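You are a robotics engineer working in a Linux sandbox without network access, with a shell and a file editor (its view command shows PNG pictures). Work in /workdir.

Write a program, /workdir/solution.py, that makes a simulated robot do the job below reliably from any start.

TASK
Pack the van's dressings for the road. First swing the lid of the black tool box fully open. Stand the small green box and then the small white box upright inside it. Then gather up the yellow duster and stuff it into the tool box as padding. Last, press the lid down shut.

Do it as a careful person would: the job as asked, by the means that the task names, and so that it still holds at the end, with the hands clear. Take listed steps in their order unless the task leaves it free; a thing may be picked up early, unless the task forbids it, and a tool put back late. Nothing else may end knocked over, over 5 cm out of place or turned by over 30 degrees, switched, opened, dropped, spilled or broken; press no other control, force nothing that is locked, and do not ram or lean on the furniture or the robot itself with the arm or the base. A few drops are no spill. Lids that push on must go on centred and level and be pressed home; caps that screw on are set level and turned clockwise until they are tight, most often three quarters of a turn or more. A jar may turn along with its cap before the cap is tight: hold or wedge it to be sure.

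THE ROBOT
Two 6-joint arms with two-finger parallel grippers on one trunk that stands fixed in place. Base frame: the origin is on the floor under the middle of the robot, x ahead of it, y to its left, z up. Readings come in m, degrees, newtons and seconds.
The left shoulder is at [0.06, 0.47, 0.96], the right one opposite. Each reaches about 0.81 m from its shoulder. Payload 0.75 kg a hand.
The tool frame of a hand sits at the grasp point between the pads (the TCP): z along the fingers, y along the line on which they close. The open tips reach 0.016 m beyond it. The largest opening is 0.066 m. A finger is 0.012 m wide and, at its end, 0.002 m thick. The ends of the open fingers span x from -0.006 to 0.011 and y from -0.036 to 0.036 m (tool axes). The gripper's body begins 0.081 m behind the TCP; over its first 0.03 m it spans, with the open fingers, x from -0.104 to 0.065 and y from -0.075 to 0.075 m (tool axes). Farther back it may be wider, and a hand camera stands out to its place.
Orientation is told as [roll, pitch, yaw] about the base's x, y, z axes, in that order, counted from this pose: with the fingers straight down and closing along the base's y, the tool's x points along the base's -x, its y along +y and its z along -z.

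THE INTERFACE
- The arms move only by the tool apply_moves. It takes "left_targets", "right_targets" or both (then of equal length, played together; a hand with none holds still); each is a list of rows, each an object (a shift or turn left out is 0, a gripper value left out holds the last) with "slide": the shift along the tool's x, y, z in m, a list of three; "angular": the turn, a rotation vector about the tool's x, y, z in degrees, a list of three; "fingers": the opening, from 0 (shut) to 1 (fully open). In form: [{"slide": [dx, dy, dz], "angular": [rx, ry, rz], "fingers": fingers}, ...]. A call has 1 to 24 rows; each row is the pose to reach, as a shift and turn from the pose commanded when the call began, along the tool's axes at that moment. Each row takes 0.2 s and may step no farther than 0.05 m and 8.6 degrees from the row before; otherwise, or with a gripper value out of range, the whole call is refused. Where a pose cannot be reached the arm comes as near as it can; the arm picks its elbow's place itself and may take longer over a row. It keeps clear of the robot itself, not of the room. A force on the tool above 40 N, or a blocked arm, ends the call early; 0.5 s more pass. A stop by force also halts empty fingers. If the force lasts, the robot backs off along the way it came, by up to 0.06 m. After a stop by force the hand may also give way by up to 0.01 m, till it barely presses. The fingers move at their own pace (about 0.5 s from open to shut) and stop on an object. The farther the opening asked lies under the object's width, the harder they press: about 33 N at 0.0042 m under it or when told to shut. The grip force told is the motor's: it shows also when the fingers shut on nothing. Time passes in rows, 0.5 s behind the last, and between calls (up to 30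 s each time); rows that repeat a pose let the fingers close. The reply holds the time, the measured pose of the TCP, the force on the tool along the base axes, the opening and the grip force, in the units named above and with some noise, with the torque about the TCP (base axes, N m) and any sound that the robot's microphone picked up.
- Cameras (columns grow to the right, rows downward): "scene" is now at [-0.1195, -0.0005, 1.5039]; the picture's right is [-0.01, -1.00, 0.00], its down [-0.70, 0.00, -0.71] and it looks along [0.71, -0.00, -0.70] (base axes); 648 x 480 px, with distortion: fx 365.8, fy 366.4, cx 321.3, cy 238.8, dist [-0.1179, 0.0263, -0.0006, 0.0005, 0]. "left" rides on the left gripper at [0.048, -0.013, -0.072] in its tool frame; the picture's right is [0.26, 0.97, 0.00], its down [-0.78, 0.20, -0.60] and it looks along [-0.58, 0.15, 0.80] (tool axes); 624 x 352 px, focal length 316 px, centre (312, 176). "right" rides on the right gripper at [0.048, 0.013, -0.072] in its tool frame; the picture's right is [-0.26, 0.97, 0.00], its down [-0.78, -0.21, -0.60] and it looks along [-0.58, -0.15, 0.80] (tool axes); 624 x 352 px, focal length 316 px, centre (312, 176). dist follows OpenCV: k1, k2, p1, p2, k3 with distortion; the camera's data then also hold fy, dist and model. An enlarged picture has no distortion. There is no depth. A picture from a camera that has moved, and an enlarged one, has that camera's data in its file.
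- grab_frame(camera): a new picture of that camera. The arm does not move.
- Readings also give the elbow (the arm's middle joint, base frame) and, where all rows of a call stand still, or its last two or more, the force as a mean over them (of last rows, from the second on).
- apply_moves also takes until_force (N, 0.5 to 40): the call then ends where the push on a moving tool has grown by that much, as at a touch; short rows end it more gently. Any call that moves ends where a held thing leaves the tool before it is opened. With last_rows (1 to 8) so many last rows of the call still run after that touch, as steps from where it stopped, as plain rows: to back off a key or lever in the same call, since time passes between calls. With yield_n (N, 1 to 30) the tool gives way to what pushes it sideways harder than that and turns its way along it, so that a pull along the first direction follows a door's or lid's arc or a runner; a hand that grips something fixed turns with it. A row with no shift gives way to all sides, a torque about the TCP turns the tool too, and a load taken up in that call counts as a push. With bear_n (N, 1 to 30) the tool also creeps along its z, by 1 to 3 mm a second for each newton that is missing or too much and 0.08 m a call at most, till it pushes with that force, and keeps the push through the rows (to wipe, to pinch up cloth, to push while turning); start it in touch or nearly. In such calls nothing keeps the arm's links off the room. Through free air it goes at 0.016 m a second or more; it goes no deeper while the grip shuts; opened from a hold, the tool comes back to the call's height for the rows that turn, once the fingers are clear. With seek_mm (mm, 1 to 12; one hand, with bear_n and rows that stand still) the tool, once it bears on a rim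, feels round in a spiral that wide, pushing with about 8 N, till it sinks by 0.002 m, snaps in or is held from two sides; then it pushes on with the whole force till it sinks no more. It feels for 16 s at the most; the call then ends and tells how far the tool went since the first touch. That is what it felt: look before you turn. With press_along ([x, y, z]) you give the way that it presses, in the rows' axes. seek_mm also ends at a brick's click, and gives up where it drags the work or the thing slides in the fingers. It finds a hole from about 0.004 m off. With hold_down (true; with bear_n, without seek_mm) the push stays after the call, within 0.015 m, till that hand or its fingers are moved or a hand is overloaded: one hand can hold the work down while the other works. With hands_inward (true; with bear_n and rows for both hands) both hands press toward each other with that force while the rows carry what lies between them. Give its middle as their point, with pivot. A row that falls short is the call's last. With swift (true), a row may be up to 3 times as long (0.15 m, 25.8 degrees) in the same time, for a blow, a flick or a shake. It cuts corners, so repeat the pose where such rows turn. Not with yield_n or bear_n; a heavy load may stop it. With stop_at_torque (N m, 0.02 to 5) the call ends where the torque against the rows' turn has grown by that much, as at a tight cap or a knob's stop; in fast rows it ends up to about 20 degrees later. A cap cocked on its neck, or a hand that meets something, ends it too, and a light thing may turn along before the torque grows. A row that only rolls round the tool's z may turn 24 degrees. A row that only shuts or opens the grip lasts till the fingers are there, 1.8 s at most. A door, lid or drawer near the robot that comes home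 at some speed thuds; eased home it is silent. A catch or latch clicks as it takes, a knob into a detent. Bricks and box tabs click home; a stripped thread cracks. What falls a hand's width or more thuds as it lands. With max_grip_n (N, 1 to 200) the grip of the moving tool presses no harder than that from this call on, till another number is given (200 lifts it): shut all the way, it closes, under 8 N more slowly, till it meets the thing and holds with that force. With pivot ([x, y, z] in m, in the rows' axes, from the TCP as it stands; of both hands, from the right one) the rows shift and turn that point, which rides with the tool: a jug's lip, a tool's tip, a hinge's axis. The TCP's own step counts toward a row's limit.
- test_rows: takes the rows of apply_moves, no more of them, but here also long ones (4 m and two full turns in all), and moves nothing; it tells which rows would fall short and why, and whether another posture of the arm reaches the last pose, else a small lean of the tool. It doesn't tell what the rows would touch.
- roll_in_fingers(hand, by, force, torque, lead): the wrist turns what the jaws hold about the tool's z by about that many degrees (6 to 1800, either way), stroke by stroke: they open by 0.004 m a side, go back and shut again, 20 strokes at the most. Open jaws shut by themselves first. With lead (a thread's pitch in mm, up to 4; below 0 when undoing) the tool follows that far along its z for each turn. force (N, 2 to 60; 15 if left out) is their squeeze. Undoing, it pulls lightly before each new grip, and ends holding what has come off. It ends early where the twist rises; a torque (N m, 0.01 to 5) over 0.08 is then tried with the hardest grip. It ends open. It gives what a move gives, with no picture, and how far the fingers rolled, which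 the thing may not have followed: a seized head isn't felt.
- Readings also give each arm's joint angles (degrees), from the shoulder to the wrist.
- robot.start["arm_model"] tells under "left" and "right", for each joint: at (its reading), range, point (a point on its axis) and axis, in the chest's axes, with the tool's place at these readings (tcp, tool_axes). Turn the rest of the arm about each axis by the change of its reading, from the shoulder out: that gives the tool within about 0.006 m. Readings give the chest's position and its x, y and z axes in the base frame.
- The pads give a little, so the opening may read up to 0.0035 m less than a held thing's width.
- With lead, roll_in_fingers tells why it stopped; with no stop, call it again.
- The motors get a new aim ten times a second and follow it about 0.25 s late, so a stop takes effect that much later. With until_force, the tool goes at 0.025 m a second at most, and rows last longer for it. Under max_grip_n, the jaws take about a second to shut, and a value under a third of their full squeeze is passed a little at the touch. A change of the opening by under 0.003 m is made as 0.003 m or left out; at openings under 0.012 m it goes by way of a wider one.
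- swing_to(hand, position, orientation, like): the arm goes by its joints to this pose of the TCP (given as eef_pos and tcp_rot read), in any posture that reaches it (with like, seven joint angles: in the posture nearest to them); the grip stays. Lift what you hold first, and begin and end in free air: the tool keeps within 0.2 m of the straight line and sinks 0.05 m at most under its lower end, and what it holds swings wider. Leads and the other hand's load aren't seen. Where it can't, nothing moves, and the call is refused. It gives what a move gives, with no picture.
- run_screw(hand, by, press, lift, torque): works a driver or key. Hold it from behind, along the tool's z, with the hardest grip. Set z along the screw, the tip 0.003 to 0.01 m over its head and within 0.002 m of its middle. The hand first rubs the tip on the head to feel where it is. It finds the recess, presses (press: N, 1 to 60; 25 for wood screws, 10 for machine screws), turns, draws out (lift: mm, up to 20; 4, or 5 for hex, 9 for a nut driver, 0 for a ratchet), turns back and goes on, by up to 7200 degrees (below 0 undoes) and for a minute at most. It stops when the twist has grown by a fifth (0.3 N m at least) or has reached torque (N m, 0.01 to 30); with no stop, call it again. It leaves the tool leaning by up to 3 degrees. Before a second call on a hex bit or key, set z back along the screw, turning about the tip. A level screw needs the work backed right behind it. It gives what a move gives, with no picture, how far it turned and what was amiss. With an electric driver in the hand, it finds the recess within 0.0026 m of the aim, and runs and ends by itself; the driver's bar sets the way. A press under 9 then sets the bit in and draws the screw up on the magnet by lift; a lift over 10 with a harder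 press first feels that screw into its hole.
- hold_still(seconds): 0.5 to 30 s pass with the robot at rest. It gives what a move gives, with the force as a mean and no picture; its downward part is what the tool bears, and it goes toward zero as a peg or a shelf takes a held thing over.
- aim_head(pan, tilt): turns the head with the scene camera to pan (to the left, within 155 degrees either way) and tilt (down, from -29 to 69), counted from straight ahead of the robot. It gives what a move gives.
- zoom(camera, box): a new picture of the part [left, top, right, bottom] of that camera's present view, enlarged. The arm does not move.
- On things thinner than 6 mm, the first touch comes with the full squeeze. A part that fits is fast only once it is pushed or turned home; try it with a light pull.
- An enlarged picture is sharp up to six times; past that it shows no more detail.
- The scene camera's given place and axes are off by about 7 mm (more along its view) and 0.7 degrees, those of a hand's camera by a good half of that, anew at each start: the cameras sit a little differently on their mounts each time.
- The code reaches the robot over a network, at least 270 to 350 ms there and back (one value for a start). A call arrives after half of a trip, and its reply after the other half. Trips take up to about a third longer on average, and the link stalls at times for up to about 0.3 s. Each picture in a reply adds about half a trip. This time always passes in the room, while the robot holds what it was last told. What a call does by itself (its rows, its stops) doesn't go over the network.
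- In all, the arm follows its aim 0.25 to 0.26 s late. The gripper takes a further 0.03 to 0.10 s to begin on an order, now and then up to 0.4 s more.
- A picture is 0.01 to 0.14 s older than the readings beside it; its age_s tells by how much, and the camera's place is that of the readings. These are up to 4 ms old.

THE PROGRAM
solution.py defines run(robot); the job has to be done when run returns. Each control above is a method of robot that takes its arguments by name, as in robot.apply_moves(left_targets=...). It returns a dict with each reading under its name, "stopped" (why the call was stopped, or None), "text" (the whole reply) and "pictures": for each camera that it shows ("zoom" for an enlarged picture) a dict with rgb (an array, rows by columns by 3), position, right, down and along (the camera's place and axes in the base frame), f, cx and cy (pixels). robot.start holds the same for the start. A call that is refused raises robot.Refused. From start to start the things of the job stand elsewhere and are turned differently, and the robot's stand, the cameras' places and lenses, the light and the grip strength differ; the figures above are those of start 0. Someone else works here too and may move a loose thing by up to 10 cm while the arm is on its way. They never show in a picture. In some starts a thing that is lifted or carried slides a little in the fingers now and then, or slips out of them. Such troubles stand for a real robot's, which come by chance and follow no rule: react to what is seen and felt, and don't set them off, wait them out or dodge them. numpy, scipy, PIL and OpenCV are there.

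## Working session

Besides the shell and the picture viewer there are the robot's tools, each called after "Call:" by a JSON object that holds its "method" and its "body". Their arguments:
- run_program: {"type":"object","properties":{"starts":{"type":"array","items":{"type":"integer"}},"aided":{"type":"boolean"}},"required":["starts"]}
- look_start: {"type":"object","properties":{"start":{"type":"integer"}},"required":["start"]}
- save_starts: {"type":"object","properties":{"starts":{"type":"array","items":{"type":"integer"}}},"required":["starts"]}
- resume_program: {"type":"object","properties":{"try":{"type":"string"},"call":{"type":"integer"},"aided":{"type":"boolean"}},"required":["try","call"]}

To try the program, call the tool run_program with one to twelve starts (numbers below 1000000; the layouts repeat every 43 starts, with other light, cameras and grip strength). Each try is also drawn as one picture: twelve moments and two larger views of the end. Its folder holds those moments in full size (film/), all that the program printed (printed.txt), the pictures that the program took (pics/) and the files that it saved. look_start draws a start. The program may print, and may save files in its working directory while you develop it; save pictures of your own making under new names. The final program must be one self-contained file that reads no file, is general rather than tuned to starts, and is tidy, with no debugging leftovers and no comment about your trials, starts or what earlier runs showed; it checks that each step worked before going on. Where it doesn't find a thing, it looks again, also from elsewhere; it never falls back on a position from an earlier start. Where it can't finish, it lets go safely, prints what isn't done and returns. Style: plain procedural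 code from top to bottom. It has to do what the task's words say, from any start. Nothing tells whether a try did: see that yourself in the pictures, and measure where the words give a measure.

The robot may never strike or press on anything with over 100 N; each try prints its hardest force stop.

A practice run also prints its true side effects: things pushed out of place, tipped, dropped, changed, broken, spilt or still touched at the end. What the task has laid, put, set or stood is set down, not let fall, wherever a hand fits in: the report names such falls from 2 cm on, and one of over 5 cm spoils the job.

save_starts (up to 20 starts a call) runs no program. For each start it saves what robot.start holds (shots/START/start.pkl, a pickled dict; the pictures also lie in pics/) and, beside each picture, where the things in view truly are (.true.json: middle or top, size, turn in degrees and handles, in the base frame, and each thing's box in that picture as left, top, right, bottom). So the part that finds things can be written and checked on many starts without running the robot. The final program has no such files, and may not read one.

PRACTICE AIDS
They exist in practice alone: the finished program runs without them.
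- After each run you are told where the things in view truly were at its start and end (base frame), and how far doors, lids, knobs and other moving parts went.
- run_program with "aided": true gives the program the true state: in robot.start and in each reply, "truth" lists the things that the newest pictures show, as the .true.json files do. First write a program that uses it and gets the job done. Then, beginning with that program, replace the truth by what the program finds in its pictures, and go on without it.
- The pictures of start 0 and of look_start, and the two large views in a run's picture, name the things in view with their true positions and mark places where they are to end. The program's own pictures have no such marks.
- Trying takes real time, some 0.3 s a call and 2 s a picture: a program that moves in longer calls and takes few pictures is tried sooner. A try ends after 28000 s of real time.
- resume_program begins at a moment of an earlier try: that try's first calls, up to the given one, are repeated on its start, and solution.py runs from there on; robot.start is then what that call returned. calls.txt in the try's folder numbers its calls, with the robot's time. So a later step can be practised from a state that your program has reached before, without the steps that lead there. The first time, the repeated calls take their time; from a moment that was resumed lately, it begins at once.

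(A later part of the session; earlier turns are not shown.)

```bash
cd /workdir; cat src/e_plan.py
```

```text
# ---------------------------------------------------------------- choosing poses

HEADINGS = rad(np.arange(-180, 180, 15))
ROLLS = rad([0, 90, 180, 270])
RELEASE = 0.056


def shifted(pose, shift=(0, 0, 0), own=(0, 0, 0)):
    """A pose moved along the base's axes and along its own."""
    return pose[0] + shift + apply(pose[1], own), pose[1]


def reachable(side, stages):
    """Postures for stages of (poses, obstacles, opening), and which candidates the arm can follow."""
    postures = np.array([joints_for(side, *poses) for poses, _, _ in stages])
    return postures, within_limits(postures).all(0) & (np.abs(np.diff(postures, axis=0)) < rad(45)).all((0, 2))


def room_along(side, stages, postures):
    room = np.ones(postures.shape[1])
    for q, (_, blocks, opening) in zip(postures, stages):
        alive = room > -0.02
        room[alive] = np.minimum(room[alive], clearance(side, q[alive], blocks, opening))
    return room


def worth(room, ample):
    return np.minimum(room, ample) + 2 * np.minimum(room - 0.012, 0)


def strain(postures):
    """What speaks against series of postures: a stretched elbow or wrist, and a twisted forearm, aim less truly."""
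    lowest, twist = postures.min(0), np.abs(postures[..., 3]).max(0)
    return (0.0005 * np.abs(postures[0] - HOME)[:, 3:].sum(-1) + 0.006 * np.maximum(twist - rad(40), 0)
            + np.maximum(rad([50, 35, 55]) - lowest[:, [2, 4, 4]], 0) @ [0.02, 0.01, 0.01])


def fits(job, plan):
    """Whether a plan has room enough; after failed tries, a graze is put up with."""
    return plan["room"] >= -min(job["variety"], 0.006)


def choose(job, stages, poses, cost, ample, sides=("left", "right")):
    """The arm and the series of poses with the most room (up to ample) for the least cost."""
    best = {"score": -1.0, "room": -1.0}
    for side in sides:
        postures, usable = reachable(side, stages)
        total = cost + strain(postures) + job["variety"] * job["random"].random(len(usable))
        order = np.flatnonzero(usable)[np.argsort(total[usable])]
        for rows in np.split(order, range(400, len(order), 400)):
            if len(rows) == 0 or ample - total[rows[0]] <= best["score"]:
                break
            room = room_along(side, stages, postures[:, rows])
            score = worth(room, ample) - total[rows]
            if score.max() > best["score"]:
                k = rows[np.argmax(score)]
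                best = {"side": side, "score": score.max(), "room": room[np.argmax(score)], "index": k,
                        "poses": [(p[k], axes[k]) for p, axes in poses]}
    return best


def plan_look(job, point, unlike=()):
    """A pose from which a hand's camera looks steeply down on a point, past the tool box,
    and along another line of sight than those given."""
    distance, heading, tilt, roll = grid([0.18, 0.23, 0.28], HEADINGS, rad(np.arange(0, 76, 15)), ROLLS)
    axes = tool_axes(heading, tilt, roll)
    sight = apply(axes, SIGHT)
    pose = (point - distance[:, None] * sight - apply(axes, EYE), axes)
    ray = point - np.linspace(0.03, 0.18, 8)[:, None] * sight[:, None]
    gap = distance_to(tub_blocks(job["box"]) + lid_blocks(job["box"], job["lid"]), ray, 0)
    cost = 0.02 * np.abs(np.arccos(-sight[:, 2]) - rad(20)) + 0.5 * np.maximum(0.04 - gap, 0) + 0.05 * distance
    cost += sum(0.05 * np.maximum(0.5 - np.linalg.norm(sight - other, axis=-1), 0) for other in unlike)
    return choose(job, [(pose, obstacles(job), WIDEST)], [pose], cost, 0.03)


def against_lid(box, angle, spots, axes, opens, gap=0.0):
    """Tool poses in which the shut fingers lie against the lid, from inside or from outside."""
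    origin, frame = lid_pose(box, angle)
    balls = finger_balls(0.0)
    tcp = spots - TIP * (frame.T @ axes)[..., 2]
    x, y, z = np.moveaxis(tcp[:, None] + balls[:, :3] @ np.swapaxes(frame.T @ axes, -1, -2), -1, 0)
    radius = balls[:, 3]
    inset = np.minimum(BOX_HALF[0] - np.abs(x), LID_REACH - y)
    if opens:
        face = np.where((inset > radius + 0.008) & (gap == 0), LID_DEPTH - 0.005, -gap)
        shift = np.where(inset > -radius / 2, face - radius - z, np.inf).min(-1)
    else:
        shift = np.where(inset > -radius / 2, LID_DEPTH + gap + radius - z, -np.inf).max(-1)
    return origin + apply(frame, tcp + shift[:, None] * UP), axes


def plan_lid_push(job, angles, holder=None):
    """Shut fingers, well inside the lid's sweep, that push it through these angles, clear of an arm that holds it."""
    opens = angles[-1] > angles[0]
    x, y, gap, heading, tilt, roll = grid([-0.165, -0.12, 0.12, 0.165], [0.09, 0.12, 0.15, 0.18], [0.016, 0.032],
                                          HEADINGS, rad(np.arange(0, 121, 15)), rad(np.arange(0, 360, 45)))
    spots, axes = np.stack([x, y, 0 * x], -1), tool_axes(heading, tilt, roll)
    poses = [against_lid(job["box"], angles[0], spots, axes, opens, gap[:, None])]
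    stages = [(poses[0], obstacles(job) + (arm_blocks(holder, job[holder]["q"]) if holder else []), 0.0)]
    for angle in angles:
        poses.append(against_lid(job["box"], angle, spots, axes, opens))
        stages += [(poses[-1], obstacles({**job, "lid": angle}), None), (poses[-1], obstacles(job, ["lid"]), 0.0)]
    hinge, frame = lid_pose(job["box"], np.mean(angles))
    radius = np.linalg.norm(np.cross(shifted(poses[0], own=(0, 0, TIP))[0] - hinge, frame[:, 0]), axis=-1)
    cost = 0.004 * (1 - np.abs(axes[..., 2] @ frame[:, 2])) + 0.05 * (0.18 - y) + 3 * np.maximum(radius - 0.188, 0)
    return choose(job, stages, poses, cost, 0.03, [OTHER[holder]] if holder else SHOULDER)


def plan_lid_pinch(job, side):
    """A pinch on the lid's side wall that turns it almost to its balance, for the other hand to get behind it."""
    y, skew, tilt, along, roll = grid([0.15, 0.165], rad([-20, -10, 0, 10, 20]), rad(np.arange(50, 91, 10)),
                                      [0, 0.5, 1], [0, np.pi])
    end = np.sign((SHOULDER[side] - SHOULDER[OTHER[side]]) @ lid_pose(job["box"], 0)[1][:, 0])
    spots = np.stack([end * (BOX_HALF[0] - 0.002) + 0 * y, y, 0.008 + 0 * y], -1)
    angles = np.linspace(job["lid"], LID_HELD, 3)
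    poses = [(lid_point(job["box"], angle, spots),
              tool_axes(job["box"][2] + np.pi / 2 + skew, tilt + along * (job["lid"] - angle), roll))
             for angle in angles]
    poses = [shifted(poses[0], own=(0, 0, -0.07))] + poses + [shifted(poses[-1], -0.005 * UP, (0, 0, -0.06))]
    stages = [(poses[0], obstacles(job), RELEASE), (poses[-1], obstacles({**job, "lid": LID_HELD}), RELEASE)]
    for angle, pose in zip(angles, poses[1:]):
        stages += [(pose, obstacles({**job, "lid": angle}), None),
                   (pose, obstacles(job, ["lid"]) + lid_blocks(job["box"], angle, hollow=True), 0.004)]
    plan = choose(job, stages, poses, 0.02 * np.abs(skew) + 0.15 * (0.165 - y) + 0.01 * (1 - along), 0.018, [side])
    if "poses" in plan:
        holding = {**job, "lid": LID_HELD, side: {"q": joints_for(side, *plan["poses"][-2])}}
        push = plan_lid_push(holding, [LID_HELD, LID_FALLS], side)
        plan.update(score=plan["score"] + push["score"], room=min(plan["room"], push["room"]))
    return plan


def plan_lid_press(job):
    """Shut fingertips, as upright as may be, on the front of the lowered lid."""
    x, heading, tilt, roll = grid(np.linspace(-0.15, 0.15, 7), HEADINGS, rad(np.arange(0, 61, 7.5)), ROLLS)
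    touch = shifted((lid_point(job["box"], job["lid"], np.stack([x, 0.172 + 0 * x, LID_DEPTH + 0 * x], -1)),
                     tool_axes(heading, tilt, roll)), own=(0, 0, -TIP))
    poses = [shifted(touch, 0.035 * UP), touch]
    stages = [(poses[0], obstacles(job), 0.0), (shifted(touch, -0.02 * UP), obstacles(job), None)]
    return choose(job, stages, poses, 0.015 * tilt + 0.02 * np.abs(x), ample=0.015)


def plan_box_shift(job, distance):
    """Shut fingertips at the wall that faces the robot, which slide the box that far along x."""
    heading, tilt, roll = grid(HEADINGS, rad(np.arange(0, 76, 7.5)), ROLLS)
    way, towards = np.sign(distance), -box_pose(job["box"])[1][0, :2]
    reach = np.min((BOX_HALF - 0.004 + 0.008 * way) / np.maximum(np.abs(towards), 1e-6))
    tips = np.tile(box_point(job["box"], [*(towards * reach), BOX_HEIGHT - 0.025]), (len(tilt), 1))
    touch = shifted((tips, tool_axes(heading, tilt, roll)), own=(0, 0, -TIP))
    poses = [shifted(touch, shift) for shift in ((-0.035 * way, 0, 0.05), (-0.035 * way, 0, 0), (distance, 0, 0))]
    moved = {**job, "box": job["box"] + (distance, 0, 0)}
    stages = [(poses[0], obstacles(job), 0.0), (poses[1], obstacles(job), 0.0), (poses[2], obstacles(moved), None),
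              (shifted(poses[2], (-0.015 * way, 0, 0)), obstacles(moved), 0.0)]
    return choose(job, stages, poses, 0.01 * np.abs(touch[1][:, 0, 2]) + 0.003 * tilt, ample=0.012)


def carton_grips():
    """Ways to hold a carton, as poses from the middle of its top, and what each costs."""
    tilt, roll, along, depth = grid(rad(np.arange(-60, 61, 15)), [0, np.pi], [-0.017, 0, 0.017], [0.005, 0.016])
    cost = 0.15 * np.abs(along) + 0.4 * (0.016 - depth) + 0.003 * tilt ** 2
    return np.stack([along, 0 * along, -depth], -1), tool_axes(0 * tilt, tilt, roll), cost


def grip_poses(tops, frames, points, axes):
    return tops + apply(frames, points), frames @ axes


def carton_top(carton):
    return carton["centre"] + carton["axes"][:, 2] * carton["size"][2] / 2


def finger_gap(size, points, axes, opening):
    """How closely the open fingers pass a carton on their way in to these grips."""
    balls = finger_balls(opening)
    passing = np.vstack([balls - (0, 0, back, 0) for back in np.arange(0, 0.05, 0.01)])
    centres = points[:, None] + passing[:, :3] @ np.swapaxes(axes, -1, -2)
    return distance_to([(-UP * size[2] / 2, np.eye(3), size / 2)], centres, passing[:, 3])


def rate_picks(job, side, name):
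    """For each grip: the best score for picking the carton up with it, and how to go about it."""
    carton = job["cartons"][name]
    points, axes, grip_cost = carton_grips()
    grip, lean, twist = grid(np.arange(len(points)), rad([0, -8, 8, -16, 16]), rad([0, -10, 10, -20, 20]))
    slanted = turn(2, twist) @ turn(0, lean) @ axes[grip]
    pose = grip_poses(carton_top(carton), carton["axes"], points[grip], slanted)
    openings = np.array([WIDEST, RELEASE])
    rooms, costs = np.full((2, len(grip), 2), -1.0)
    for k, opening in enumerate(openings):
        stages = [(p, obstacles(job, [name]), opening)
                  for p in (shifted(pose, own=LOOK), pose, shifted(pose, 0.04 * UP))]
        postures, usable = reachable(side, stages)
        rooms[usable, k] = room_along(side, stages, postures[:, usable])
        costs[:, k] = 1.5 * (0.01 - finger_gap(carton["size"], points[grip], slanted, opening)) + 0.5 * strain(postures)
    eye_height = shifted(pose, own=EYE + LOOK)[0][:, 2] - carton_top(carton)[2]
    cost = grip_cost[grip] + 0.01 * np.abs(lean) + 0.006 * np.abs(twist) + 0.15 * np.maximum(0.05 - eye_height, 0)
    score = (worth(rooms, 0.02) - cost[:, None] - costs).reshape(len(points), -1)
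    best = np.argmax(score, 1) + np.arange(len(points)) * score.shape[1]
    return [{"side": side, "score": score.flat[k], "room": rooms.flat[k], "opening": openings[k % 2],
             "point": points[grip[k // 2]], "axes": slanted[k // 2], "held": axes[grip[k // 2]]} for k in best]


def pick_pose(carton, pick):
    return grip_poses(carton_top(carton), carton["axes"], pick["point"], pick["axes"])


def plan_peek(job, name, pick):
    """A pose shortly before a pick from which the hand's camera has the whole carton in its picture."""
    carton = job["cartons"][name]
    position, axes = pick_pose(carton, pick)
    x, z = grid(np.linspace(0, 0.06, 7), [LOOK[2], LOOK[2] - 0.015])
    offsets = np.stack([x, 0 * x, z], -1)
    pose = shifted((position, np.tile(axes, (len(x), 1, 1))), own=offsets)
    rays = (carton_points(carton) - position) @ axes - EYE - offsets[:, None]
    cut_off = np.maximum(rad(20) - np.arctan2(-rays[..., 0], rays[..., 2]).min(-1), 0)
    cost = 0.05 * cut_off + 0.1 * np.hypot(x, z)
    return choose(job, [(pose, obstacles(job), pick["opening"])], [pose], cost, 0.012, [pick["side"]])


def box_spots(job, name):
    """Places for a carton on the box's floor, towards the chosen end: tops, frames and costs."""
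    x, y, yaw = grid(np.linspace(-0.063, 0.147, 11), np.linspace(-0.051, 0.051, 7), HEADINGS)
    tops = box_point(job["box"], np.stack([job["end"] * x, y, 0 * x + BOX_FLOOR + CARTONS[name][2]], -1))
    frames = turn(2, job["box"][2] + yaw)
    balls = carton_balls(CARTONS[name])
    centres = (tops - UP * (CARTONS[name][2] / 2 - 0.03))[:, None] + balls[:, :3] @ np.swapaxes(frames, -1, -2)
    gap = distance_to(obstacles(job, [name]), centres, balls[:, 3])
    others = [carton_block(carton) for other, carton in job["cartons"].items() if other != name]
    gap = np.minimum(gap, distance_to(others, centres, balls[:, 3]) - 0.01)
    cost = 0.07 * (0.147 - x) + 0.6 * np.maximum(0.02 - gap, 0)
    return tops[gap > 0.008], frames[gap > 0.008], cost[gap > 0.008]


def deck_spots(name, side, grip):
    """Places on the robot's own deck from which this arm can take a carton with this grip."""
    y, yaw = grid([-0.1, 0.0, 0.1], HEADINGS)
    tops, frames = np.stack([0.07 + 0 * y, y, 0 * y + DECK_Z + CARTONS[name][2]], -1), turn(2, yaw)
    pose = grip_poses(tops, frames, grip["point"], grip["held"])
    stages = [(shifted(pose, own=LOOK), [], WIDEST), (pose, [], WIDEST), (shifted(pose, 0.04 * UP), [], WIDEST)]
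    postures, usable = reachable(side, stages)
    cost = 0.03 * ~usable + 0.002 * np.abs(postures[1] - HOME)[:, 3:].sum(-1)
    return tops, frames, cost - cost.min()


def plan_placing(job, side, name, spots, picks):
    """The best of these picks together with a spot to stand the carton on."""
    tops, frames, cost = spots
    pick, spot = grid(np.arange(len(picks)), np.arange(len(tops)))
    points, axes, scores = (np.array([p[key] for p in picks])[pick] for key in ("point", "held", "score"))
    pose = grip_poses(tops[spot], frames[spot], points, axes)
    poses = [shifted(pose, h * UP) for h in (0.1, 0.05, 0)]
    plan = choose(job, [(p, obstacles(job, [name]), RELEASE) for p in poses], poses, cost[spot] - scores, 0.02, [side])
    if "index" in plan:
        k = plan["index"]
        plan.update(pick=picks[pick[k]], carton={"centre": tops[spot[k]] - UP * CARTONS[name][2] / 2,
                                                 "axes": frames[spot[k]], "size": CARTONS[name]})
    return plan


def plan_transfer(job, name):
    """How to get a carton into the box: straight, or by way of the deck for a new grip."""
    spots = box_spots(job, name)
    free = [{"score": -cost, "point": point, "held": axes} for point, axes, cost in zip(*carton_grips())]
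    final = max((plan_placing(job, side, name, spots, free) for side in SHOULDER), key=lambda p: p["score"])
    plans = []
    for side in SHOULDER:
        picks = [pick for pick in rate_picks(job, side, name) if fits(job, pick)]
        if not picks or "pick" not in final:
            continue
        plan = plan_placing(job, side, name, spots, picks)
        plans.append({**plan, "ends": plan.get("carton")})
        if job["cartons"][name]["centre"][2] > TABLE_Z or not upright(job["cartons"][name]):
            plan = plan_placing(job, side, name, deck_spots(name, final["side"], final["pick"]), picks)
            plans.append({**plan, "ends": final["carton"], "score": plan["score"] + final["score"] - 0.028})
    return max(plans, key=lambda plan: plan["score"], default={"score": -1.0, "room": -1.0})


def plan_duster_lift(job, side, point):
    """An upright pinch near a point of the duster, and a lift till the cloth hangs free."""
    dx, dy, yaw, tilt = grid([-0.02, 0, 0.02], [-0.02, 0, 0.02, 0.04], HEADINGS, rad([0, 15, 30, 45]))
    waist = np.arctan2(*(point - SHOULDER[side])[1::-1])
    tips = point + np.stack([dx, dy, 0 * dx], -1)
    poses = [(tips + (TIP + h) * UP, tool_axes(waist + 0 * yaw, t * tilt, yaw))
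             for h, t in ((0.06, 0), (0, 0), (0.1, 0.2), (0.18, 0.6), (0.26, 1))]
    stages = [(pose, obstacles(job), opening) for pose, opening in zip(poses, (WIDEST, None, 0.0, 0.0, 0.0))]
    cost = 0.2 * np.hypot(dx, dy) + 0.004 * np.abs(np.sin(yaw)) + 0.002 * tilt
    return choose(job, stages, poses, cost, 0.02, [side])


def plan_duster_drop(job, side):
    """A way straight down into the free part of the box, deep enough to draw the cloth in."""
    x, low, heading, more, last, roll = grid(np.linspace(-0.125, 0.125, 11), [0.05, 0.08, 0.11, 0.14], HEADINGS,
                                             rad([0, 20, 40, 60]), rad(np.arange(0, 76, 15)), ROLLS)
    foot = box_point(job["box"], np.stack([x, 0 * x, 0 * x], -1))
    poses = [(foot + (low + t * (0.35 - low))[:, None] * UP, tool_axes(heading, last + t * t * more, roll))
             for t in (1, 0.75, 0.5, 0.25, 0)]
    stages = [(pose, obstacles(job), 0.0) for pose in poses[:3]] + [(pose, obstacles(job), 0.03) for pose in poses[3:]]
    crowding = sum(np.maximum(0.11 - np.linalg.norm((foot - c["centre"])[:, :2], axis=-1), 0)
                   for c in job["cartons"].values())
    cost = 0.15 * crowding + 0.3 * np.maximum(np.abs(x) - 0.075, 0) + 0.15 * low + 0.002 * more
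    return choose(job, stages, poses, cost, 0.02, [side])


def plan_tuck(job, point):
    """Shut fingertips that push the cloth down inside the wall over which it hangs at a point."""
    inset, low, heading, tilt, roll = grid([0.025, 0.04, 0.055], [0.02, 0.04, 0.06, 0.08], HEADINGS,
                                           rad(np.arange(0, 61, 15)), ROLLS)
    inner = BOX_HALF - inset[:, None]
    spots = np.clip(in_box_frame(job["box"], point)[:2], -inner, inner)
    axes = tool_axes(heading, tilt, roll)
    poses = [shifted((box_point(job["box"], np.column_stack([spots, low + t * (0.17 - low)])), axes), own=(0, 0, -TIP))
             for t in (1, 0.5, 0)]
    return choose(job, [(pose, obstacles(job), 0.0) for pose in poses], poses, 0.3 * inset + 0.2 * low, 0.012)


def choose_end(job):
    """The end of the open box at which the cartons best stand, with the duster beside them."""
    scores = {}
    for end in (-1, 1):
        world = {**job, "end": end, "cartons": dict(job["cartons"])}
        scores[end] = 0
        for name in job["cartons"]:
            plan = plan_transfer(world, name)
            scores[end] += plan["score"]
            world["cartons"][name] = plan.get("ends") or world["cartons"][name]
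        scores[end] += 0.5 * max(plan_duster_drop(world, "left")["score"], -0.02)
    return max(scores, key=scores.get)
```

```bash
cd /workdir; cat src/f_see.py
```

```text
# ---------------------------------------------------------------- measuring in pictures

EDGE_FACES = np.array([(a * np.eye(3)[i - 2], b * np.eye(3)[i - 1])
                       for i in range(3) for a in (-1, 1) for b in (-1, 1)])
EDGE_WAYS = np.repeat(np.eye(3), 4, 0)
MOVED = 0.12


def view_of(picture, mount=np.zeros(6)):
    """A picture with its camera's pose, set right by a shift and a turn along the camera's own axes."""
    axes = np.stack([picture[key] for key in ("right", "down", "along")], -1)
    return {**picture, "position": picture["position"] + axes @ mount[:3],
            "axes": axes @ Rotation.from_rotvec(mount[3:]).as_matrix()}


def project(view, points):
    x, y, z = np.moveaxis((np.float32(points) - np.float32(view["position"])) @ np.float32(view["axes"]), -1, 0)
    x, y = x / np.maximum(z, 0.01), y / np.maximum(z, 0.01)
    if "dist" in view:
        k1, k2, p1, p2 = map(float, view["dist"][:4])
        r = x * x + y * y
        bulge = 1 + r * (k1 + r * k2) + 2 * (p1 * y + p2 * x)
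        x, y = x * bulge + p2 * r, y * bulge + p1 * r
    return float(view["cx"]) + float(view["f"]) * x, float(view["cy"]) + float(view.get("fy", view["f"])) * y


def sample(view, image, points):
    """The image's values at points of the room; not a number where they lie outside it."""
    u, v = (np.float32(c).reshape(len(points), -1) for c in project(view, points))
    values = cv2.remap(np.asarray(image, np.float32), u, v, cv2.INTER_LINEAR, borderValue=(np.nan,) * 4)
    return values.reshape(points.shape[:-1] + image.shape[2:])


def points_behind(view, mask, count):
    """Points of the room on the lines of sight of at most that many of the marked pixels."""
    pixels = np.argwhere(mask)[::mask.sum() // count + 1, ::-1]
    slopes = (pixels - (view["cx"], view["cy"])) / view["f"]
    return view["position"] + view["axes"][:, 2] + slopes @ view["axes"][:, :2].T


def pixels_per_metre(view, point):
    return view["f"] / max((point - view["position"]) @ view["axes"][:, 2], 0.08)


def blur(image, pixels):
    return cv2.GaussianBlur(np.float32(image), (0, 0), max(pixels, 0.5))


def wipe(image, pixels):
    """The image without its dark specks and lines of up to that radius."""
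    return cv2.morphologyEx(image, cv2.MORPH_CLOSE,
                            cv2.getStructuringElement(cv2.MORPH_ELLIPSE, (2 * max(round(pixels), 1) + 1,) * 2))


def balanced(view):
    """The logarithms of red, green and blue, counted from the picture's white."""
    levels = np.log(blur(view["rgb"], 0.5) + 10)
    whiteness = levels.min(-1) - np.ptp(levels, axis=-1)
    return levels - np.median(levels[whiteness >= np.percentile(whiteness, 88)], 0)


def unlike_black(view):
    """An image that is 0 on black things and 1 on light, blue or green ones."""
    levels = balanced(view)
    colour = np.maximum(blur(levels[..., 1:].max(-1) - levels[..., 0], 1) - 0.08, 0)
    return wipe(np.clip((levels.max(-1) + 4 * colour + 1.05) / 0.7, 0, 1), 2)


def pale_yellow(view):
    red, green, blue = np.moveaxis(blur(balanced(view), 1), -1, 0)
    return (np.abs(red - green - 0.05) < 0.11) & (np.abs(green - blue - 0.6) < 0.3) & (green > -1.5)


def edge_points(view, cuboids, reach, radius=0.0, count=12):
    """For rows of cuboids with rounded edges: points just inside and just outside each edge,
    each edge's apparent length, and how many of its two faces are turned to the camera."""
    centres, frames, half = cuboids
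    first, second = EDGE_FACES[:, 0], EDGE_FACES[:, 1]
    radius = np.reshape(radius, (-1, 1))
    middles, ways = (first + second) * (half - radius), EDGE_WAYS * half
    eye = (view["position"] - centres)[:, None] @ frames - middles
    a, b = (eye * first).sum(-1, keepdims=True), (eye * second).sum(-1, keepdims=True)
    outward = np.sign(a) * (a * second - b * first) / np.hypot(a, b)
    to_room = np.swapaxes(frames, -1, -2)
    runs = np.float32(np.linspace(-0.85, 0.85, count)[:, None] * (ways @ to_room)[:, :, None])
    inner, outer = (runs + np.float32(centres[:, None] + (middles + (radius + s) * outward) @ to_room)[:, :, None]
                    for s in (-reach, reach))
    lengths = 2 * ways.sum(-1) * np.hypot(a, b)[..., 0] / np.linalg.norm(eye, axis=-1)
    return inner, outer, lengths, (a[..., 0] > 0) * 1 + (b[..., 0] > 0)


def first_hit(view, cuboids, points):
    """What part of the way to each point a ray from the camera goes before it meets the cuboid."""
    centres, frames, half = (np.float32(part) for part in cuboids)
    eye = (np.float32(view["position"]) - centres)[..., None, :] @ frames
    rays = (np.float32(points) - np.float32(view["position"])).reshape(len(points), -1, 3) @ frames + 1e-9
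    middle, span = -eye / rays, half / np.abs(rays)
    enter, leave = (functools.reduce(pick, np.moveaxis(middle + s * span, -1, 0))
                    for pick, s in ((np.maximum, -1), (np.minimum, 1)))
    return np.where((enter < leave) & (leave > 0), enter, np.inf).reshape(points.shape[:-1])


def outline_score(view, image, cuboids, reach, radius=0.0, count=12, beside=None):
    """The length of outline along which the image rises outwards, less a part of the rest."""
    inner, outer, lengths, faces = edge_points(view, cuboids, reach, radius, count)
    support = np.nan_to_num(sample(view, image, outer) - sample(view, image, inner) - 0.2)
    if beside is not None:
        support *= np.isinf(first_hit(view, (*beside[:2], beside[2] + 0.006), outer))
    return (support.mean(-1) * lengths * (faces == 1)).sum(-1)


def peaks(trials, scores, apart, count):
    """The best trials that differ from each other."""
    found = []
    for _ in range(count):
        found.append(trials[np.argmax(scores)])
        scores = np.where(np.all(np.abs(trials - found[-1]) < apart, -1), -np.inf, scores)
    return found


def refine(score, guess, spread, rounds):
    """Climb to a score's peak by drawing trials round the best ones so far."""
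    rng = np.random.default_rng(0)
    shape = np.diag(spread) ** 2
    for _ in range(rounds):
        trials = rng.multivariate_normal(guess, shape, 160)
        best = trials[np.argsort(-score(trials))[:16]]
        shape = 0.3 * shape + 0.7 * (best - guess).T @ (best - guess) / len(best)
        guess = best.mean(0)
    return guess, score(guess[None])[0]


def mount_score(view, image, reach, mounts):
    """How well the deck's outline fits a picture if the camera is off by each of these shifts and turns."""
    undo = view["axes"] @ Rotation.from_rotvec(-mounts[:, 3:]).as_matrix() @ view["axes"].T
    centres = view["position"] + apply(undo, DECK_MIDDLE - view["position"] - mounts[:, :3] @ view["axes"].T)
    return (outline_score(view, image, (centres, undo, DECK_HALF), reach, count=60)
            - 0.002 * ((mounts / MOUNT_ERROR) ** 2).sum(-1))


def camera_mount(view):
    """How the scene camera is off its given pose, from the robot's own deck."""
    mount, levels = np.zeros(6), balanced(view)
    for reach, spread in ((0.012, 1), (0.003, 0.5)):
        image = blur(levels.max(-1) - levels.min(-1) / 2, 0.6 * reach * pixels_per_metre(view, DECK_MIDDLE))
        mount = refine(functools.partial(mount_score, view, image, reach), mount, spread * MOUNT_ERROR, 25)[0]
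    return mount


def table_back(view):
    """The x of the table's far edge, where its light top ends."""
    x, y = np.meshgrid(np.arange(0.15, 1.0, 0.001), np.arange(-0.45, -0.1, 0.01), indexing="ij")
    levels = sample(view, balanced(view)[..., 1], np.stack([x, y, 0 * x + TABLE_Z], -1))
    light = np.nan_to_num(np.clip((levels + 1.3) / 0.8, 0, 1))
    top = ndimage.uniform_filter1d(light, 301, 0, mode="constant", origin=150)
    fall = np.maximum(light[:-8] - light[8:], 0) * top[:-8] ** 8
    return x[np.argmax(blur(fall, 2).sum(1)), 0]


def box_cuboids(trials):
    """Tub and lid of tool boxes given as rows of (x, y, yaw, lid angle)."""
    feet = np.column_stack([trials[:, :2], np.full(len(trials), TABLE_Z)])
    frames = turn(2, trials[:, 2])
    lids = frames @ turn(0, -trials[:, 3])
    tub, lid = (np.array([*(BOX_HALF + 0.0015), height / 2]) for height in (BOX_HEIGHT, LID_DEPTH + 0.003))
    return ((feet + UP * tub[2], frames, tub),
            (feet + apply(frames, HINGE) + apply(lids, [0, -HINGE[1], lid[2]]), lids, lid))


def box_score(view, image, reach, trials):
    tub, lid = box_cuboids(trials)
    rise = EDGE_FACES[:, :, 2].sum(-1)
    return (outline_score(view, image, tub, reach, 0.014 * (rise <= 0), beside=lid)
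            + outline_score(view, image, lid, reach, 0.012 * (rise >= 0), beside=tub)
            - np.abs(trials[:, 3] - np.clip(trials[:, 3], 0, LID_OPEN + 0.05)))


def fit_box(view, trials):
    """The tool box that best fits a picture's dark outline, from rough trials, and its score."""
    scale = pixels_per_metre(view, np.array([*trials[:, :2].mean(0), TABLE_Z + BOX_HEIGHT]))
    rough, fair, fine = (functools.partial(box_score, view, blur(unlike_black(view), 0.6 * reach * scale), reach)
                         for reach in (0.022, 0.008, 0.003))
    scores = np.concatenate([rough(part) for part in np.array_split(trials, len(trials) // 2000 + 1)])
    spread = np.array([0.015, 0.015, 0.08, 0.1])
    fits = [refine(fair, guess, spread, 7) for guess in peaks(trials, scores, 5 * spread, 5)]
    return refine(fine, max(fits, key=lambda fit: fit[1])[0], 0.25 * spread, 12)


def carton_images(view, name, scale):
    """The picture with its print wiped off and the named carton's marks as a fourth colour,
    and how much the surroundings of each place look like that carton."""
    levels = balanced(view)
    plain = wipe(levels, 0.002 * scale)
    red, green, blue = np.moveaxis(levels, -1, 0)
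    paint = np.clip((np.minimum(green - red, 2 * (green - blue)) - 0.15) / 0.2, 0, 1) * (green > -2.1)
    paper = (plain[..., 1] > -1.1) & (np.ptp(plain, axis=-1) < 0.25)
    ink = np.clip((plain[..., 1] - green - 0.05) / 0.2, 0, 1) * paper
    near_paint, near_ink = np.minimum(3 * blur(paint, 0.008 * scale), 1), np.minimum(9 * blur(ink, 0.005 * scale), 1)
    if name == "green":
        near_ink *= np.minimum(3 * blur(near_paint, 0.01 * scale), 1)
        return np.dstack([plain, paint]), np.maximum(near_paint, near_ink)
    return np.dstack([plain, ink]), near_ink * blur(paper, 0.002 * scale) - near_paint


def carton_cuboids(size, trials):
    """Cartons given as rows of (x, y, z, yaw, lean about x, lean about y)."""
    return trials[:, :3], turn(0, trials[:, 4]) @ turn(1, trials[:, 5]) @ turn(2, trials[:, 3]), size / 2


def carton_likeness(view, likeness, size, trials):
    centres, frames, half = carton_cuboids(size, trials)
    inside = 0.7 * half * np.array(list(itertools.product((-1, 0, 1), repeat=3)))
    return np.nan_to_num(sample(view, likeness, centres[:, None] + inside @ np.swapaxes(frames, -1, -2))).mean(-1)


def carton_edges(view, plain, cuboids, reach):
    """How sharply a picture changes across cartons' edges; parts behind dark things count a little."""
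    inner, outer, lengths, faces = edge_points(view, cuboids, reach)
    within, inner, outer, beyond = (sample(view, plain, inner + t * (outer - inner)).reshape(-1, 12, 3, 4, 4).mean(-2)
                                    for t in (-1, 0, 1, 2))
    rise = outer - inner
    shading = np.nan_to_num(np.minimum((beyond - outer) * np.sign(rise), (inner - within) * np.sign(rise)))
    step = np.tanh(np.maximum(np.abs(rise) - 1.5 * np.maximum(shading, 0), 0)[..., :3].mean(-1) / 0.1)
    step -= outer[..., 3] * (faces == 1)[..., None]
    hidden = ~(inner[..., 1] > -1.7) | np.isnan(step)
    weights = lengths * (faces > 0)
    return (np.where(hidden, 0.3, step).mean(-1) * weights).sum(-1) / weights.sum(-1)


def carton_score(view, plain, likeness, marks, size, reach, trials):
    """How well cartons match a picture by their edges and faces, with none of their marks left beside them."""
    centres, frames, half = carton_cuboids(size, trials)
    marks = np.broadcast_to(marks, (len(trials), *marks.shape))
    on, near = (np.isfinite(first_hit(view, (centres, frames, half + more), marks)).sum(-1) for more in (reach, 0.025))
    afloat = trials[:, 2] - size[2] / 2 - ground(trials[:, 0])
    doubt = (afloat / 0.1) ** 2 + (trials[:, 4:] ** 2).sum(-1) + 0.4 * (near - on) / (near + 3)
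    return (carton_edges(view, plain, (centres, frames, half), reach)
            + carton_likeness(view, likeness, size, trials)) / 2 - doubt


def surprise(known, trials):
    """What speaks against cartons that are not where one was last known to be."""
    if known is None:
        return np.full(len(trials), MOVED)
    moved, turned = np.linalg.norm((trials - known)[:, :2], axis=-1), np.sin(trials[:, 3] - known[3])
    return np.minimum(0.035 * ((moved / 0.02) ** 2 + (turned / 0.2) ** 2), MOVED)


def fit_carton(view, name, size, last, point, span, loose):
    """The carton of that size which best fits a picture within a span of a point, its score, and the surprise.
    A loose fit lets it lean and float, as it seems to do for a hand's camera."""
    scale = pixels_per_metre(view, point)
    plain, likeness = carton_images(view, name, scale)
    marks = points_behind(view, (plain[..., 3] > 0.3) & (likeness > 0.6), 150)
    rough, fine = (functools.partial(carton_score, view, blur(plain, 0.5 * reach * scale), likeness, marks, size, reach)
                   for reach in (0.004, 0.0016))
    x, y = grid(*(middle + np.linspace(-span, span, 2 * round(span / 0.01) + 1) for middle in point[:2]))
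    places = np.column_stack([x, y, ground(x) + size[2] / 2, 0 * x, 0 * x, 0 * x])
    x, y, yaw = grid(np.linspace(-0.018, 0.018, 7), np.linspace(-0.018, 0.018, 7), rad(np.arange(0, 180, 15)))
    likely = peaks(places, carton_likeness(view, likeness, size, places), 0.03, 4) + [places[len(places) // 2]]
    trials = np.vstack([place + np.column_stack([x, y, 0 * x, yaw, 0 * x, 0 * x]) for place in likely])
    scores = rough(trials)
    guesses = peaks(trials, scores, [0.008, 0.008, 0.02, 0.3, 1, 1], 5)
    known = None
    if last:
        (x, y, _), across = last["centre"], last["axes"][:, 1]
        known = np.array([x, y, ground(x) + size[2] / 2, np.arctan2(-across[0], across[1]), 0, 0])
        guesses += [known, trials[np.argmax(scores - surprise(known, trials))]]
    spread = np.array([0.004, 0.004, 0.006 * loose, 0.1, 0.04 * loose, 0.04 * loose])
    fit = max((refine(lambda rows: fine(rows) - surprise(known, rows), guess, spread, 10) for guess in guesses),
              key=lambda fit: fit[1])[0]
    top = fit[:3] + carton_cuboids(size, fit[None])[1][0, :, 2] * size[2] / 2
    yaw = fit[3] + np.pi * (last is not None and np.cos(fit[3] - known[3]) < 0)
    carton = {"centre": top - UP * size[2] / 2, "axes": turn(2, yaw), "size": size}
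    return carton, fine(fit[None])[0], surprise(known, fit[None])[0]


def read_print(view, name, carton):
    """On an upright carton the lines of print run level, and lengthwise on its top; the heaviest are uppermost.
    For a carton fitted as upright: what share of its print runs the other way, and at which end it is heavier."""
    centre, axes, half = carton_block(carton)
    scale = pixels_per_metre(view, centre)
    plain = blur(carton_images(view, name, scale)[0], 0.0015 * scale)
    eye = (view["position"] - centre) @ axes
    spots = np.stack(grid(*[np.linspace(-0.8, 0.8, 16)] * 2), -1)
    bands, weight = np.full(2, 1e-6), 0.0
    for i, facing in enumerate(np.maximum(np.abs(eye) / half - 1, 0)):
        face = np.insert(spots, i, np.sign(eye[i]), axis=1)
        _, light, _, marks = sample(view, plain, centre + (face * half) @ axes.T).T
        seen = (light > -1.7) | (marks > 0.5)
        marks = facing * np.where(seen, marks - marks[seen].sum() / max(seen.sum(), 1), 0)
        bands += [marks.reshape(16, 16).mean(axis).std() for axis in (1, 0)]
        weight += marks @ face[:, 0]
    return bands[0] / bands.sum(), np.sign(weight)


# ---------------------------------------------------------------- looking

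def look(job, camera):
    picture = call(job, "grab_frame", camera=camera)["pictures"][camera]
    return view_of(picture, job["mount"] * (camera == "scene"))


def zoom_on(job, point, span):
    """An enlarged scene picture round a point, which spans about that length from top to bottom."""
    whole = np.array(job["view"]["rgb"].shape[1::-1])
    half = whole / 2 * min(span * pixels_per_metre(job["view"], point) / whole[1], 1)
    middle = np.clip(project(job["view"], point), half, whole - half)
    reply = call(job, "zoom", camera="scene", box=[round(v) for v in (*(middle - half), *(middle + half))])
    return view_of(reply["pictures"]["zoom"], job["mount"])


def find_box(job):
    """Search the whole table for the tool box, turning the head if it is not in sight."""
    for pan, tilt in ((0, 50), (0, 42), (20, 50), (-20, 50)):
        call(job, "aim_head", pan=pan, tilt=tilt)
        view = job["view"] = look(job, "scene")
        job["back"] = table_back(view)
        trials = np.stack(grid(job["back"] - np.arange(0.06, 0.34, 0.03), np.arange(-0.45, 0.6, 0.03), HEADINGS,
                               [0, LID_POISED, LID_OPEN]), -1)
        dark = sample(view, blur(unlike_black(view), 12), box_cuboids(trials)[0][0]) < 0.7
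        fit, score = fit_box(view, trials[dark]) if dark.any() else (None, 0)
        if score > 0.15:
            job["box"], job["lid"] = fit[:3], fit[3]
            return
    raise Failed("the tool box is not in sight")


def see_box(job):
    """Measure the tool box and its lid anew. What stands in the box has moved along with it."""
    before = job["box"]
    near = np.linspace(-0.12, 0.12, 9)
    trials = np.stack(grid(before[0] + near, before[1] + near, before[2] + rad([-30, -15, 0, 15, 30]),
                           rad(np.arange(0, 106, 15))), -1)
    fit, score = fit_box(zoom_on(job, box_point(job["box"], 0.15 * UP), 0.68), trials)
    if score > 0.1:
        job["box"], job["lid"] = fit[:3], min(fit[3], LID_OPEN)
    else:
        find_box(job)
    for carton in job["cartons"].values():
        if in_box(before, carton["centre"]):
            carton["centre"] = box_point(job["box"], in_box_frame(before, carton["centre"]))
            carton["axes"] = turn(2, job["box"][2] - before[2]) @ carton["axes"]


def hidden_by_box(job, view, points):
    tub, lid = box_cuboids(np.array([[*job["box"], job["lid"]]]))
    return np.minimum(first_hit(view, tub, points), first_hit(view, lid, points)) < 1


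def wide_places(job):
    """Points round which a few enlarged scene pictures cover the table and the deck."""
    return ([np.array([job["back"] - TABLE_DEPTH / 2, y, TABLE_Z + 0.04]) for y in (-0.3, 0.1, 0.5)]
            + [DECK_MIDDLE + (0.1, y, 0.04) for y in (-0.18, 0.18)])


def close_places(job):
    """Points all over the table for a hand's camera, first those that the tool box hides most."""
    x, y = grid(job["back"] - np.array([0.09, 0.27]), np.arange(-0.5, 0.7, 0.16))
    points = np.stack([x, y, 0 * x + TABLE_Z + 0.04], -1)
    around = points[:, None] + np.stack(grid(*[np.linspace(-0.08, 0.08, 5)] * 2, [0]), -1)
    outside = ~in_box(job["box"], around)
    hidden = hidden_by_box(job, job["view"], around.reshape(1, -1, 3)).reshape(outside.shape)
    return list(points[np.argsort(-(hidden * (0.2 + outside)).sum(-1), kind="stable")])


def measure_carton(job, name, view, point, by_hand):
    """Note where a picture shows the carton, upright or on a narrow side. False if that is not plain to see.
    A hand's camera is aimed less truly than the head's, so its answer is blended with the last one."""
    last, size = job["cartons"].get(name), CARTONS[name]
    carton, score, doubt = fit_carton(view, name, size, last, point, 0.15 if by_hand else 0.24, by_hand)
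    if read_print(view, name, carton)[0] > 0.42:
        tipped = fit_carton(view, name, size[::-1], last, carton["centre"], 0.05, by_hand)
        share, way = read_print(view, name, tipped[0])
        if share > (0.5 if last and not upright(last) else 0.67):
            carton, score, doubt = tipped
            carton.update(axes=carton["axes"] @ turn(1, way * np.pi / 2), size=size)
    if score - doubt < 0.55 or not by_hand and hidden_by_box(job, view, carton_points(carton)[None]).mean() > 0.5:
        return False
    if fit_carton(view, name, size[[0, 2, 1]], None, carton["centre"], 0.05, by_hand)[1] > score + 0.03:
        return False
    if by_hand and last and (miss := np.linalg.norm(last["centre"] - carton["centre"])) < 0.025:
        carton["centre"] += (last["centre"] - carton["centre"]) * 0.006 / max(miss, 0.012)
    job["cartons"][name] = carton
    return True


def spot_carton(job, name, point):
    return measure_carton(job, name, zoom_on(job, point, 0.36), point, by_hand=False)


def spot_duster(job, view):
    """The middle of what a picture shows of the duster on the table or the deck, or None."""
    x, y = np.meshgrid(np.arange(0, job["back"], 0.005), np.arange(-0.6, 0.9, 0.005), indexing="ij")
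    points = np.stack([x, y, ground(x)], -1)
    borne = (x > job["back"] - TABLE_DEPTH) | (x < DECK_MIDDLE[0] + DECK_HALF[0])
    cloth = (sample(view, pale_yellow(view), points) > 0.5) & borne & ~hidden_by_box(job, view, points)
    labels, count = ndimage.label(ndimage.binary_opening(cloth, iterations=2))
    patch = max((points[labels == k + 1] for k in range(count)), key=len, default=[])
    if len(patch) < 100:
        return None
    return patch[np.argmin(np.linalg.norm(patch - patch.mean(0), axis=-1))]


def cloth_at_box(job, view):
    """Where a picture shows the duster, in the plane of the tool box's rim: low inside, and on or over the rim."""
    x, y = np.meshgrid(*(np.arange(-half - 0.05, half + 0.05, 0.004) for half in BOX_HALF), indexing="ij")
    points = box_point(job["box"], np.stack([x, y, 0 * x + BOX_HEIGHT], -1))
    rays = points - view["position"]
    inside = in_box(job["box"], points, 0.008) & in_box(job["box"], points - 0.03 * rays / rays[..., 2:], 0.008)
    cloth = ndimage.binary_opening(sample(view, pale_yellow(view), points) > 0.5)
    cloth = ndimage.binary_propagation(ndimage.binary_erosion(cloth, iterations=3), mask=cloth)
    return points[cloth & inside], points[cloth & ~inside]


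def survey(job):
    call(job, "aim_head", pan=0, tilt=68)
    job["mount"] = camera_mount(look(job, "scene"))
    find_box(job)
    see_box(job)
    for name in CARTONS:
        spot_carton(job, name, wide_places(job)[0])
```

```bash
cd /workdir; cat dev/mk.sh dev/wrap.py dev/exp6.py dev/showlog.py dev/rep.py dev/edit.py; ls runs/029_start170 runs/029_start170/pics | head -80
```

```text
#!/bin/bash
cd /workdir; cat src/[a-g]_*.py dev/dbg.py dev/wrap.py "$@" > solution.py; python3 -m pyflakes solution.py 2>/dev/null | grep -v "redefinition\|multiple imports" | head; python3 -c "import ast;ast.parse(open('solution.py').read())"
def _wrap(name):
    f = globals()[name]
    def g(job, *a, **k):
        t = time.process_time(); r = f(job, *a, **k)
        if isinstance(r, dict): note(name, *[x for x in a if isinstance(x, str)], r.get('side'), 'room', r['room'], 'pick', r.get('pick', {}).get('room'), 'cpu %.1f' % (time.process_time() - t))
        elif name == 'cloth_at_box': note(name, len(r[0]), len(r[1]), in_box_frame(job['box'], np.median(r[1], 0)) if len(r[1]) else '')
        elif not (name in ('travel', 'reach') and r): note(name, *[x for x in a if isinstance(x, str)], '->', r)
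        return r
    globals()[name] = g
for _n in 'plan_lid_push plan_lid_pinch plan_lid_press plan_box_shift plan_duster_lift plan_tuck plan_look plan_peek choose_end line_up take_carton take_duster press_lid draw_lid travel reach spot_duster lid_overlap cloth_at_box measure_carton'.split(): _wrap(_n)
_take = take_carton
def take_carton(job, name, pick):
    note('TAKE', name, pick['side'], 'room', pick['room']); return _take(job, name, pick)
_stand = stand_carton
def stand_carton(job, name, plan, *a):
    note('STAND', name, 'room', plan['room'], plan['carton']['centre']); return _stand(job, name, plan, *a)
_lower = lower_duster
def lower_duster(job, plan):
    note('DROP room', plan['room'], in_box_frame(job['box'], plan['poses'][-1][0])); return _lower(job, plan)
_fitc = fit_carton
def fit_carton(view, name, size, *a):
    c, s, d = _fitc(view, name, size, *a)
    note('fit', name, 'up' if size[2] > .05 else 'lying', c['centre'], '%.0f' % np.degrees(np.arctan2(c['axes'][1, 0], c['axes'][0, 0])), '%.2f %.2f' % (s, d)); return c, s, d
_fitb = fit_box
def fit_box(view, trials):
    f, s = _fitb(view, trials); note('fitbox', f[:2], '%.1f lid %.1f  %.2f' % (*np.degrees(f[2:]), s)); return f, s
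_run = run
def run(robot):
    try: _run(robot)
    finally: print(*_NOTES, sep='\n')
_readp = read_print
def read_print(view, name, carton):
    r = _readp(view, name, carton)
    if r[0] > .3: note('print', name, r[0], r[1])
    return r


_lower2 = lower_duster
def lower_duster(job, plan):
    if job.get('spoiled'): return _lower2(job, plan)
    job['spoiled'] = True; side = plan['side']; rng = np.random.default_rng(int(job['box'][0] * 1e6))
    if MODE == 'rim':
        x, y = grid(np.linspace(-0.15, 0.15, 7), [-0.097]); x = np.r_[x, -0.193, 0.193]; y = np.r_[y, 0, 0]; low = 0.16
        feet = box_point(job['box'], np.stack([x, y, 0 * x], -1))
    else:
        x, y = grid(job['back'] - np.arange(0.05, 0.2, 0.03), np.arange(-0.1, 0.5, 0.04)); low = 0.08
        feet = np.stack([x, y, 0 * x + TABLE_Z], -1)
        feet = feet[hidden_by_box(job, job['view'], feet[None])[0] & ~in_box(job['box'], feet, 0.06)]
    k, heading, more, last, roll = grid(np.arange(len(feet)), HEADINGS, rad([0, 20, 40]), rad(np.arange(0, 61, 15)), ROLLS)
    poses = [(feet[k] + (low + t * (0.35 - low)) * UP, tool_axes(heading, last + t * t * more, roll)) for t in (1, 0.75, 0.5, 0.25, 0)]
    p = choose(job, [(q, obstacles(job), 0.03) for q in poses], poses, 0.005 * rng.random(len(k)), 0.012, [side])
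    note('SPOIL', p['room'], in_box_frame(job['box'], p['poses'][-1][0]) if 'poses' in p else '')
    _lower2(job, p if p['room'] > 0.005 else plan)
def pack_carton(job, name): pass
def choose_end(job): job['cartons'] = {}; return 1
def shut_lid(job): pass
_sv = survey
def survey(job):
    global MODE
    _sv(job); MODE = 'rim' if abs(job['box'][2] % np.pi - np.pi / 2) > 0.15 else 'behind'
import pickle,sys,numpy as np
sys.path.insert(0,'/workdir/dev')
from lay import *
S=load_src('a','b')
L=pickle.load(open(sys.argv[1]+'/log.pkl','rb'))
a=int(sys.argv[2]) if len(sys.argv)>2 else 0; b=int(sys.argv[3]) if len(sys.argv)>3 else 10**6
np.set_printoptions(precision=1,suppress=True,linewidth=200)
known=('eef_pos','tcp_rot','wrist_force','moment','grip_width','finger_force','joint angles','elbow','joints allow','chest','head pan','mean force')
last={}
def iv(v): return '['+' '.join('%d'%round(x) for x in v)+']'
for i,d in enumerate(L):
    ch=[]
    for t in d.get('truth',[]):
        n=t['name']
        if n=='tool box lid': v='%.1f'%t['now']
        elif n in('tool box','bandage box','gauze box') and 'centre' in t: v=iv(np.array(t['centre'])*1000)+'%d/%d'%(t['yaw'],t['tilt'])
        else: continue
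        if last.get(n)!=v: ch.append({'tool box lid':'lid','tool box':'box','bandage box':'G','gauze box':'W'}[n]+v)
        last[n]=v
    if not a<=i+1<=b: continue
    for n in d['note']: print('   #',n)
    s=d['side']
    if 't' not in d or not s:
        print(i+1,d['tag'],d['args'].get('camera',''),*ch); continue
    q=np.radians(np.delete(d[s+'_joint angles'],2))*([1]*6 if s=='right' else [-1,1,1,-1,1,-1])
    e=(S.tool_pose(s,q)[0]-S.tool_pose(s,d['want'][s])[0])*1000
    extra=[l for l in d['text'].split('\n') if not l.startswith('t:') and not any(k in l for k in known)]
    print(i+1,d['tag'][:2],s[0],d['t'],iv(np.array(d[s+'_eef_pos'])*1000),'e',iv(e) if abs(e).max()<60 else '..','F',iv(d[s+'_wrist_force']),'g%.1f/%d'%(d[s+'_grip_width']*1000,d[s+'_finger_force']),*ch,*extra)
import pickle,sys,re,glob,os,cv2,numpy as np
from lay import *
S=load_src('a','b'); ims=[]
for r in sys.argv[1:]:
    L=pickle.load(open(r+'/log.pkl','rb')); T={}; notes=[]; tilt={}; box0=None; moved=0; errs=[]
    fs=iter([f for f in sorted(glob.glob(r+'/pics/*.png')) if '/000_' not in f]); pic=None; cl=[]; F=0; ev=[]; prev={}
    for i,d in enumerate(L):
        for n in d['note']:
            notes.append(n)
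            if n.startswith('cloth_at_box'): cl.append(pic)
        if d['tag'] in('zoom','grab_frame'): pic=next(fs,None)
        for t in d.get('truth',[]):
            if 'centre' in t: T[t['name']]=t
        if 'tool box' in T:
            b=np.array([*T['tool box']['centre'][:2],np.radians(T['tool box']['yaw'])]); box0=b if box0 is None else box0; moved=max(moved,np.linalg.norm((b-box0)[:2]))
        if d.get('stopped'): ev.append('%d:%s'%(i+1,d['stopped'][:40]))
        if 'heard' in d.get('text',''): ev.append('%d:%s'%(i+1,re.search('heard: (.*)',d['text']).group(1)))
        for s in('left','right'):
            if s+'_wrist_force' in d and d['side']==s: F=max(F,np.linalg.norm(d[s+'_wrist_force']))
    line=r[-13:].split('/')[-1]+' L%d'%(int(r.split('start')[-1])%43)
    if T:
        for k in('bandage box','gauze box'):
            t=T[k]; line+=' %s%s t%d'%(k[0],(S.in_box_frame(b,np.array(t['centre']))*1e3).round().astype(int),t['tilt'])
        c=S.in_box_frame(b,np.array(T['van duster']['corners'])); line+=' cloth max%s'%(np.abs(c).max(0)*1e3).round().astype(int)
        line+=' box moved %d/%d'%(moved*1e3,np.linalg.norm((b-box0)[:2])*1e3)
    print(line,'F%d'%F,'cpu%d'%L[-1]['cpu'],*ev)
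    short=[]
    for n in notes:
        w=n.split()
        if w[0] in('TAKE','STAND'): short.append('%s%s%d'%(w[0][0],w[1][0],float(w[w.index('room')+1])*1e3))
        elif w[0]=='DROP': short.append('D%d'%(float(w[2])*1e3))
        elif w[0]=='cloth_at_box': short.append('c%s/%s'%(w[1],w[2]))
        elif w[-1]=='False' : short.append('!'+w[0])
        elif w[0]=='plan_tuck': short.append('TUCK%d'%(float(w[3])*1e3))
        elif w[0] in('draw_lid','press_lid','plan_box_shift','lid_overlap'): short.append({'draw_lid':'draw','press_lid':'press','plan_box_shift':'shift','lid_overlap':'o'}[w[0]])
    print('    ',*short, open(r+'/printed.txt').read()[-100:].strip() if 'Not done' in open(r+'/printed.txt').read() else '')
    row=[cv2.resize(cv2.imread(f),(330,210)) for f in cl[-3:]]; row+=[np.zeros((210,330,3),np.uint8)]*(3-len(row)); row=np.hstack(row)
    cv2.putText(row,line[:16],(4,16),0,.55,(0,0,255),2); ims.append(row)
ims+=[ims[0]*0]*(len(ims)%2)
cv2.imwrite('/tmp/s.jpg',cv2.resize(np.vstack([np.hstack(ims[i:i+2]) for i in range(0,len(ims),2)]),None,fx=.8,fy=.8,interpolation=cv2.INTER_AREA))
import re
def sub(f,a,b):
    f='/workdir/src/'+f
    s=open(f).read(); assert s.count(a)==1,(f,a,s.count(a)); open(f,'w').write(s.replace(a,b))
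def func(f,name,new):
    f='/workdir/src/'+f
    s=open(f).read()
    i=s.index('def '+name+'('); m=re.search(r'\n\n\n(?=\S)',s[i:]); j=i+m.start()+1 if m else len(s)
    if not new.strip(): open(f,'w').write(s[:i]+s[j+2:]); return
    open(f,'w').write(s[:i]+new.strip('\n')+'\n'+s[j:])
runs/029_start170:
calls.txt
film
film.png
log.pkl
pics
printed.txt
solution.py

runs/029_start170/pics:
000_left.json
000_left.png
000_right.json
000_right.png
000_scene.json
000_scene.png
004_scene.json
004_scene.png
006_scene.json
006_scene.png
007_zoom.json
007_zoom.png
008_zoom.json
008_zoom.png
009_zoom.json
009_zoom.png
018_zoom.json
018_zoom.png
019_zoom.json
019_zoom.png
020_zoom.json
020_zoom.png
021_zoom.json
021_zoom.png
022_zoom.json
022_zoom.png
024_zoom.json
024_zoom.png
025_scene.json
025_scene.png
046_zoom.json
046_zoom.png
047_scene.json
047_scene.png
075_zoom.json
075_zoom.png
076_scene.json
076_scene.png
103_zoom.json
103_zoom.png
104_scene.json
104_scene.png
126_zoom.json
126_zoom.png
127_scene.json
127_scene.png
146_zoom.json
146_zoom.png
147_scene.json
147_scene.png
169_zoom.json
169_zoom.png
170_scene.json
170_scene.png
188_zoom.json
188_zoom.png
189_scene.json
189_scene.png
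208_zoom.json
208_zoom.png
209_scene.json
209_scene.png
231_zoom.json
231_zoom.png
232_scene.json
232_scene.png
```

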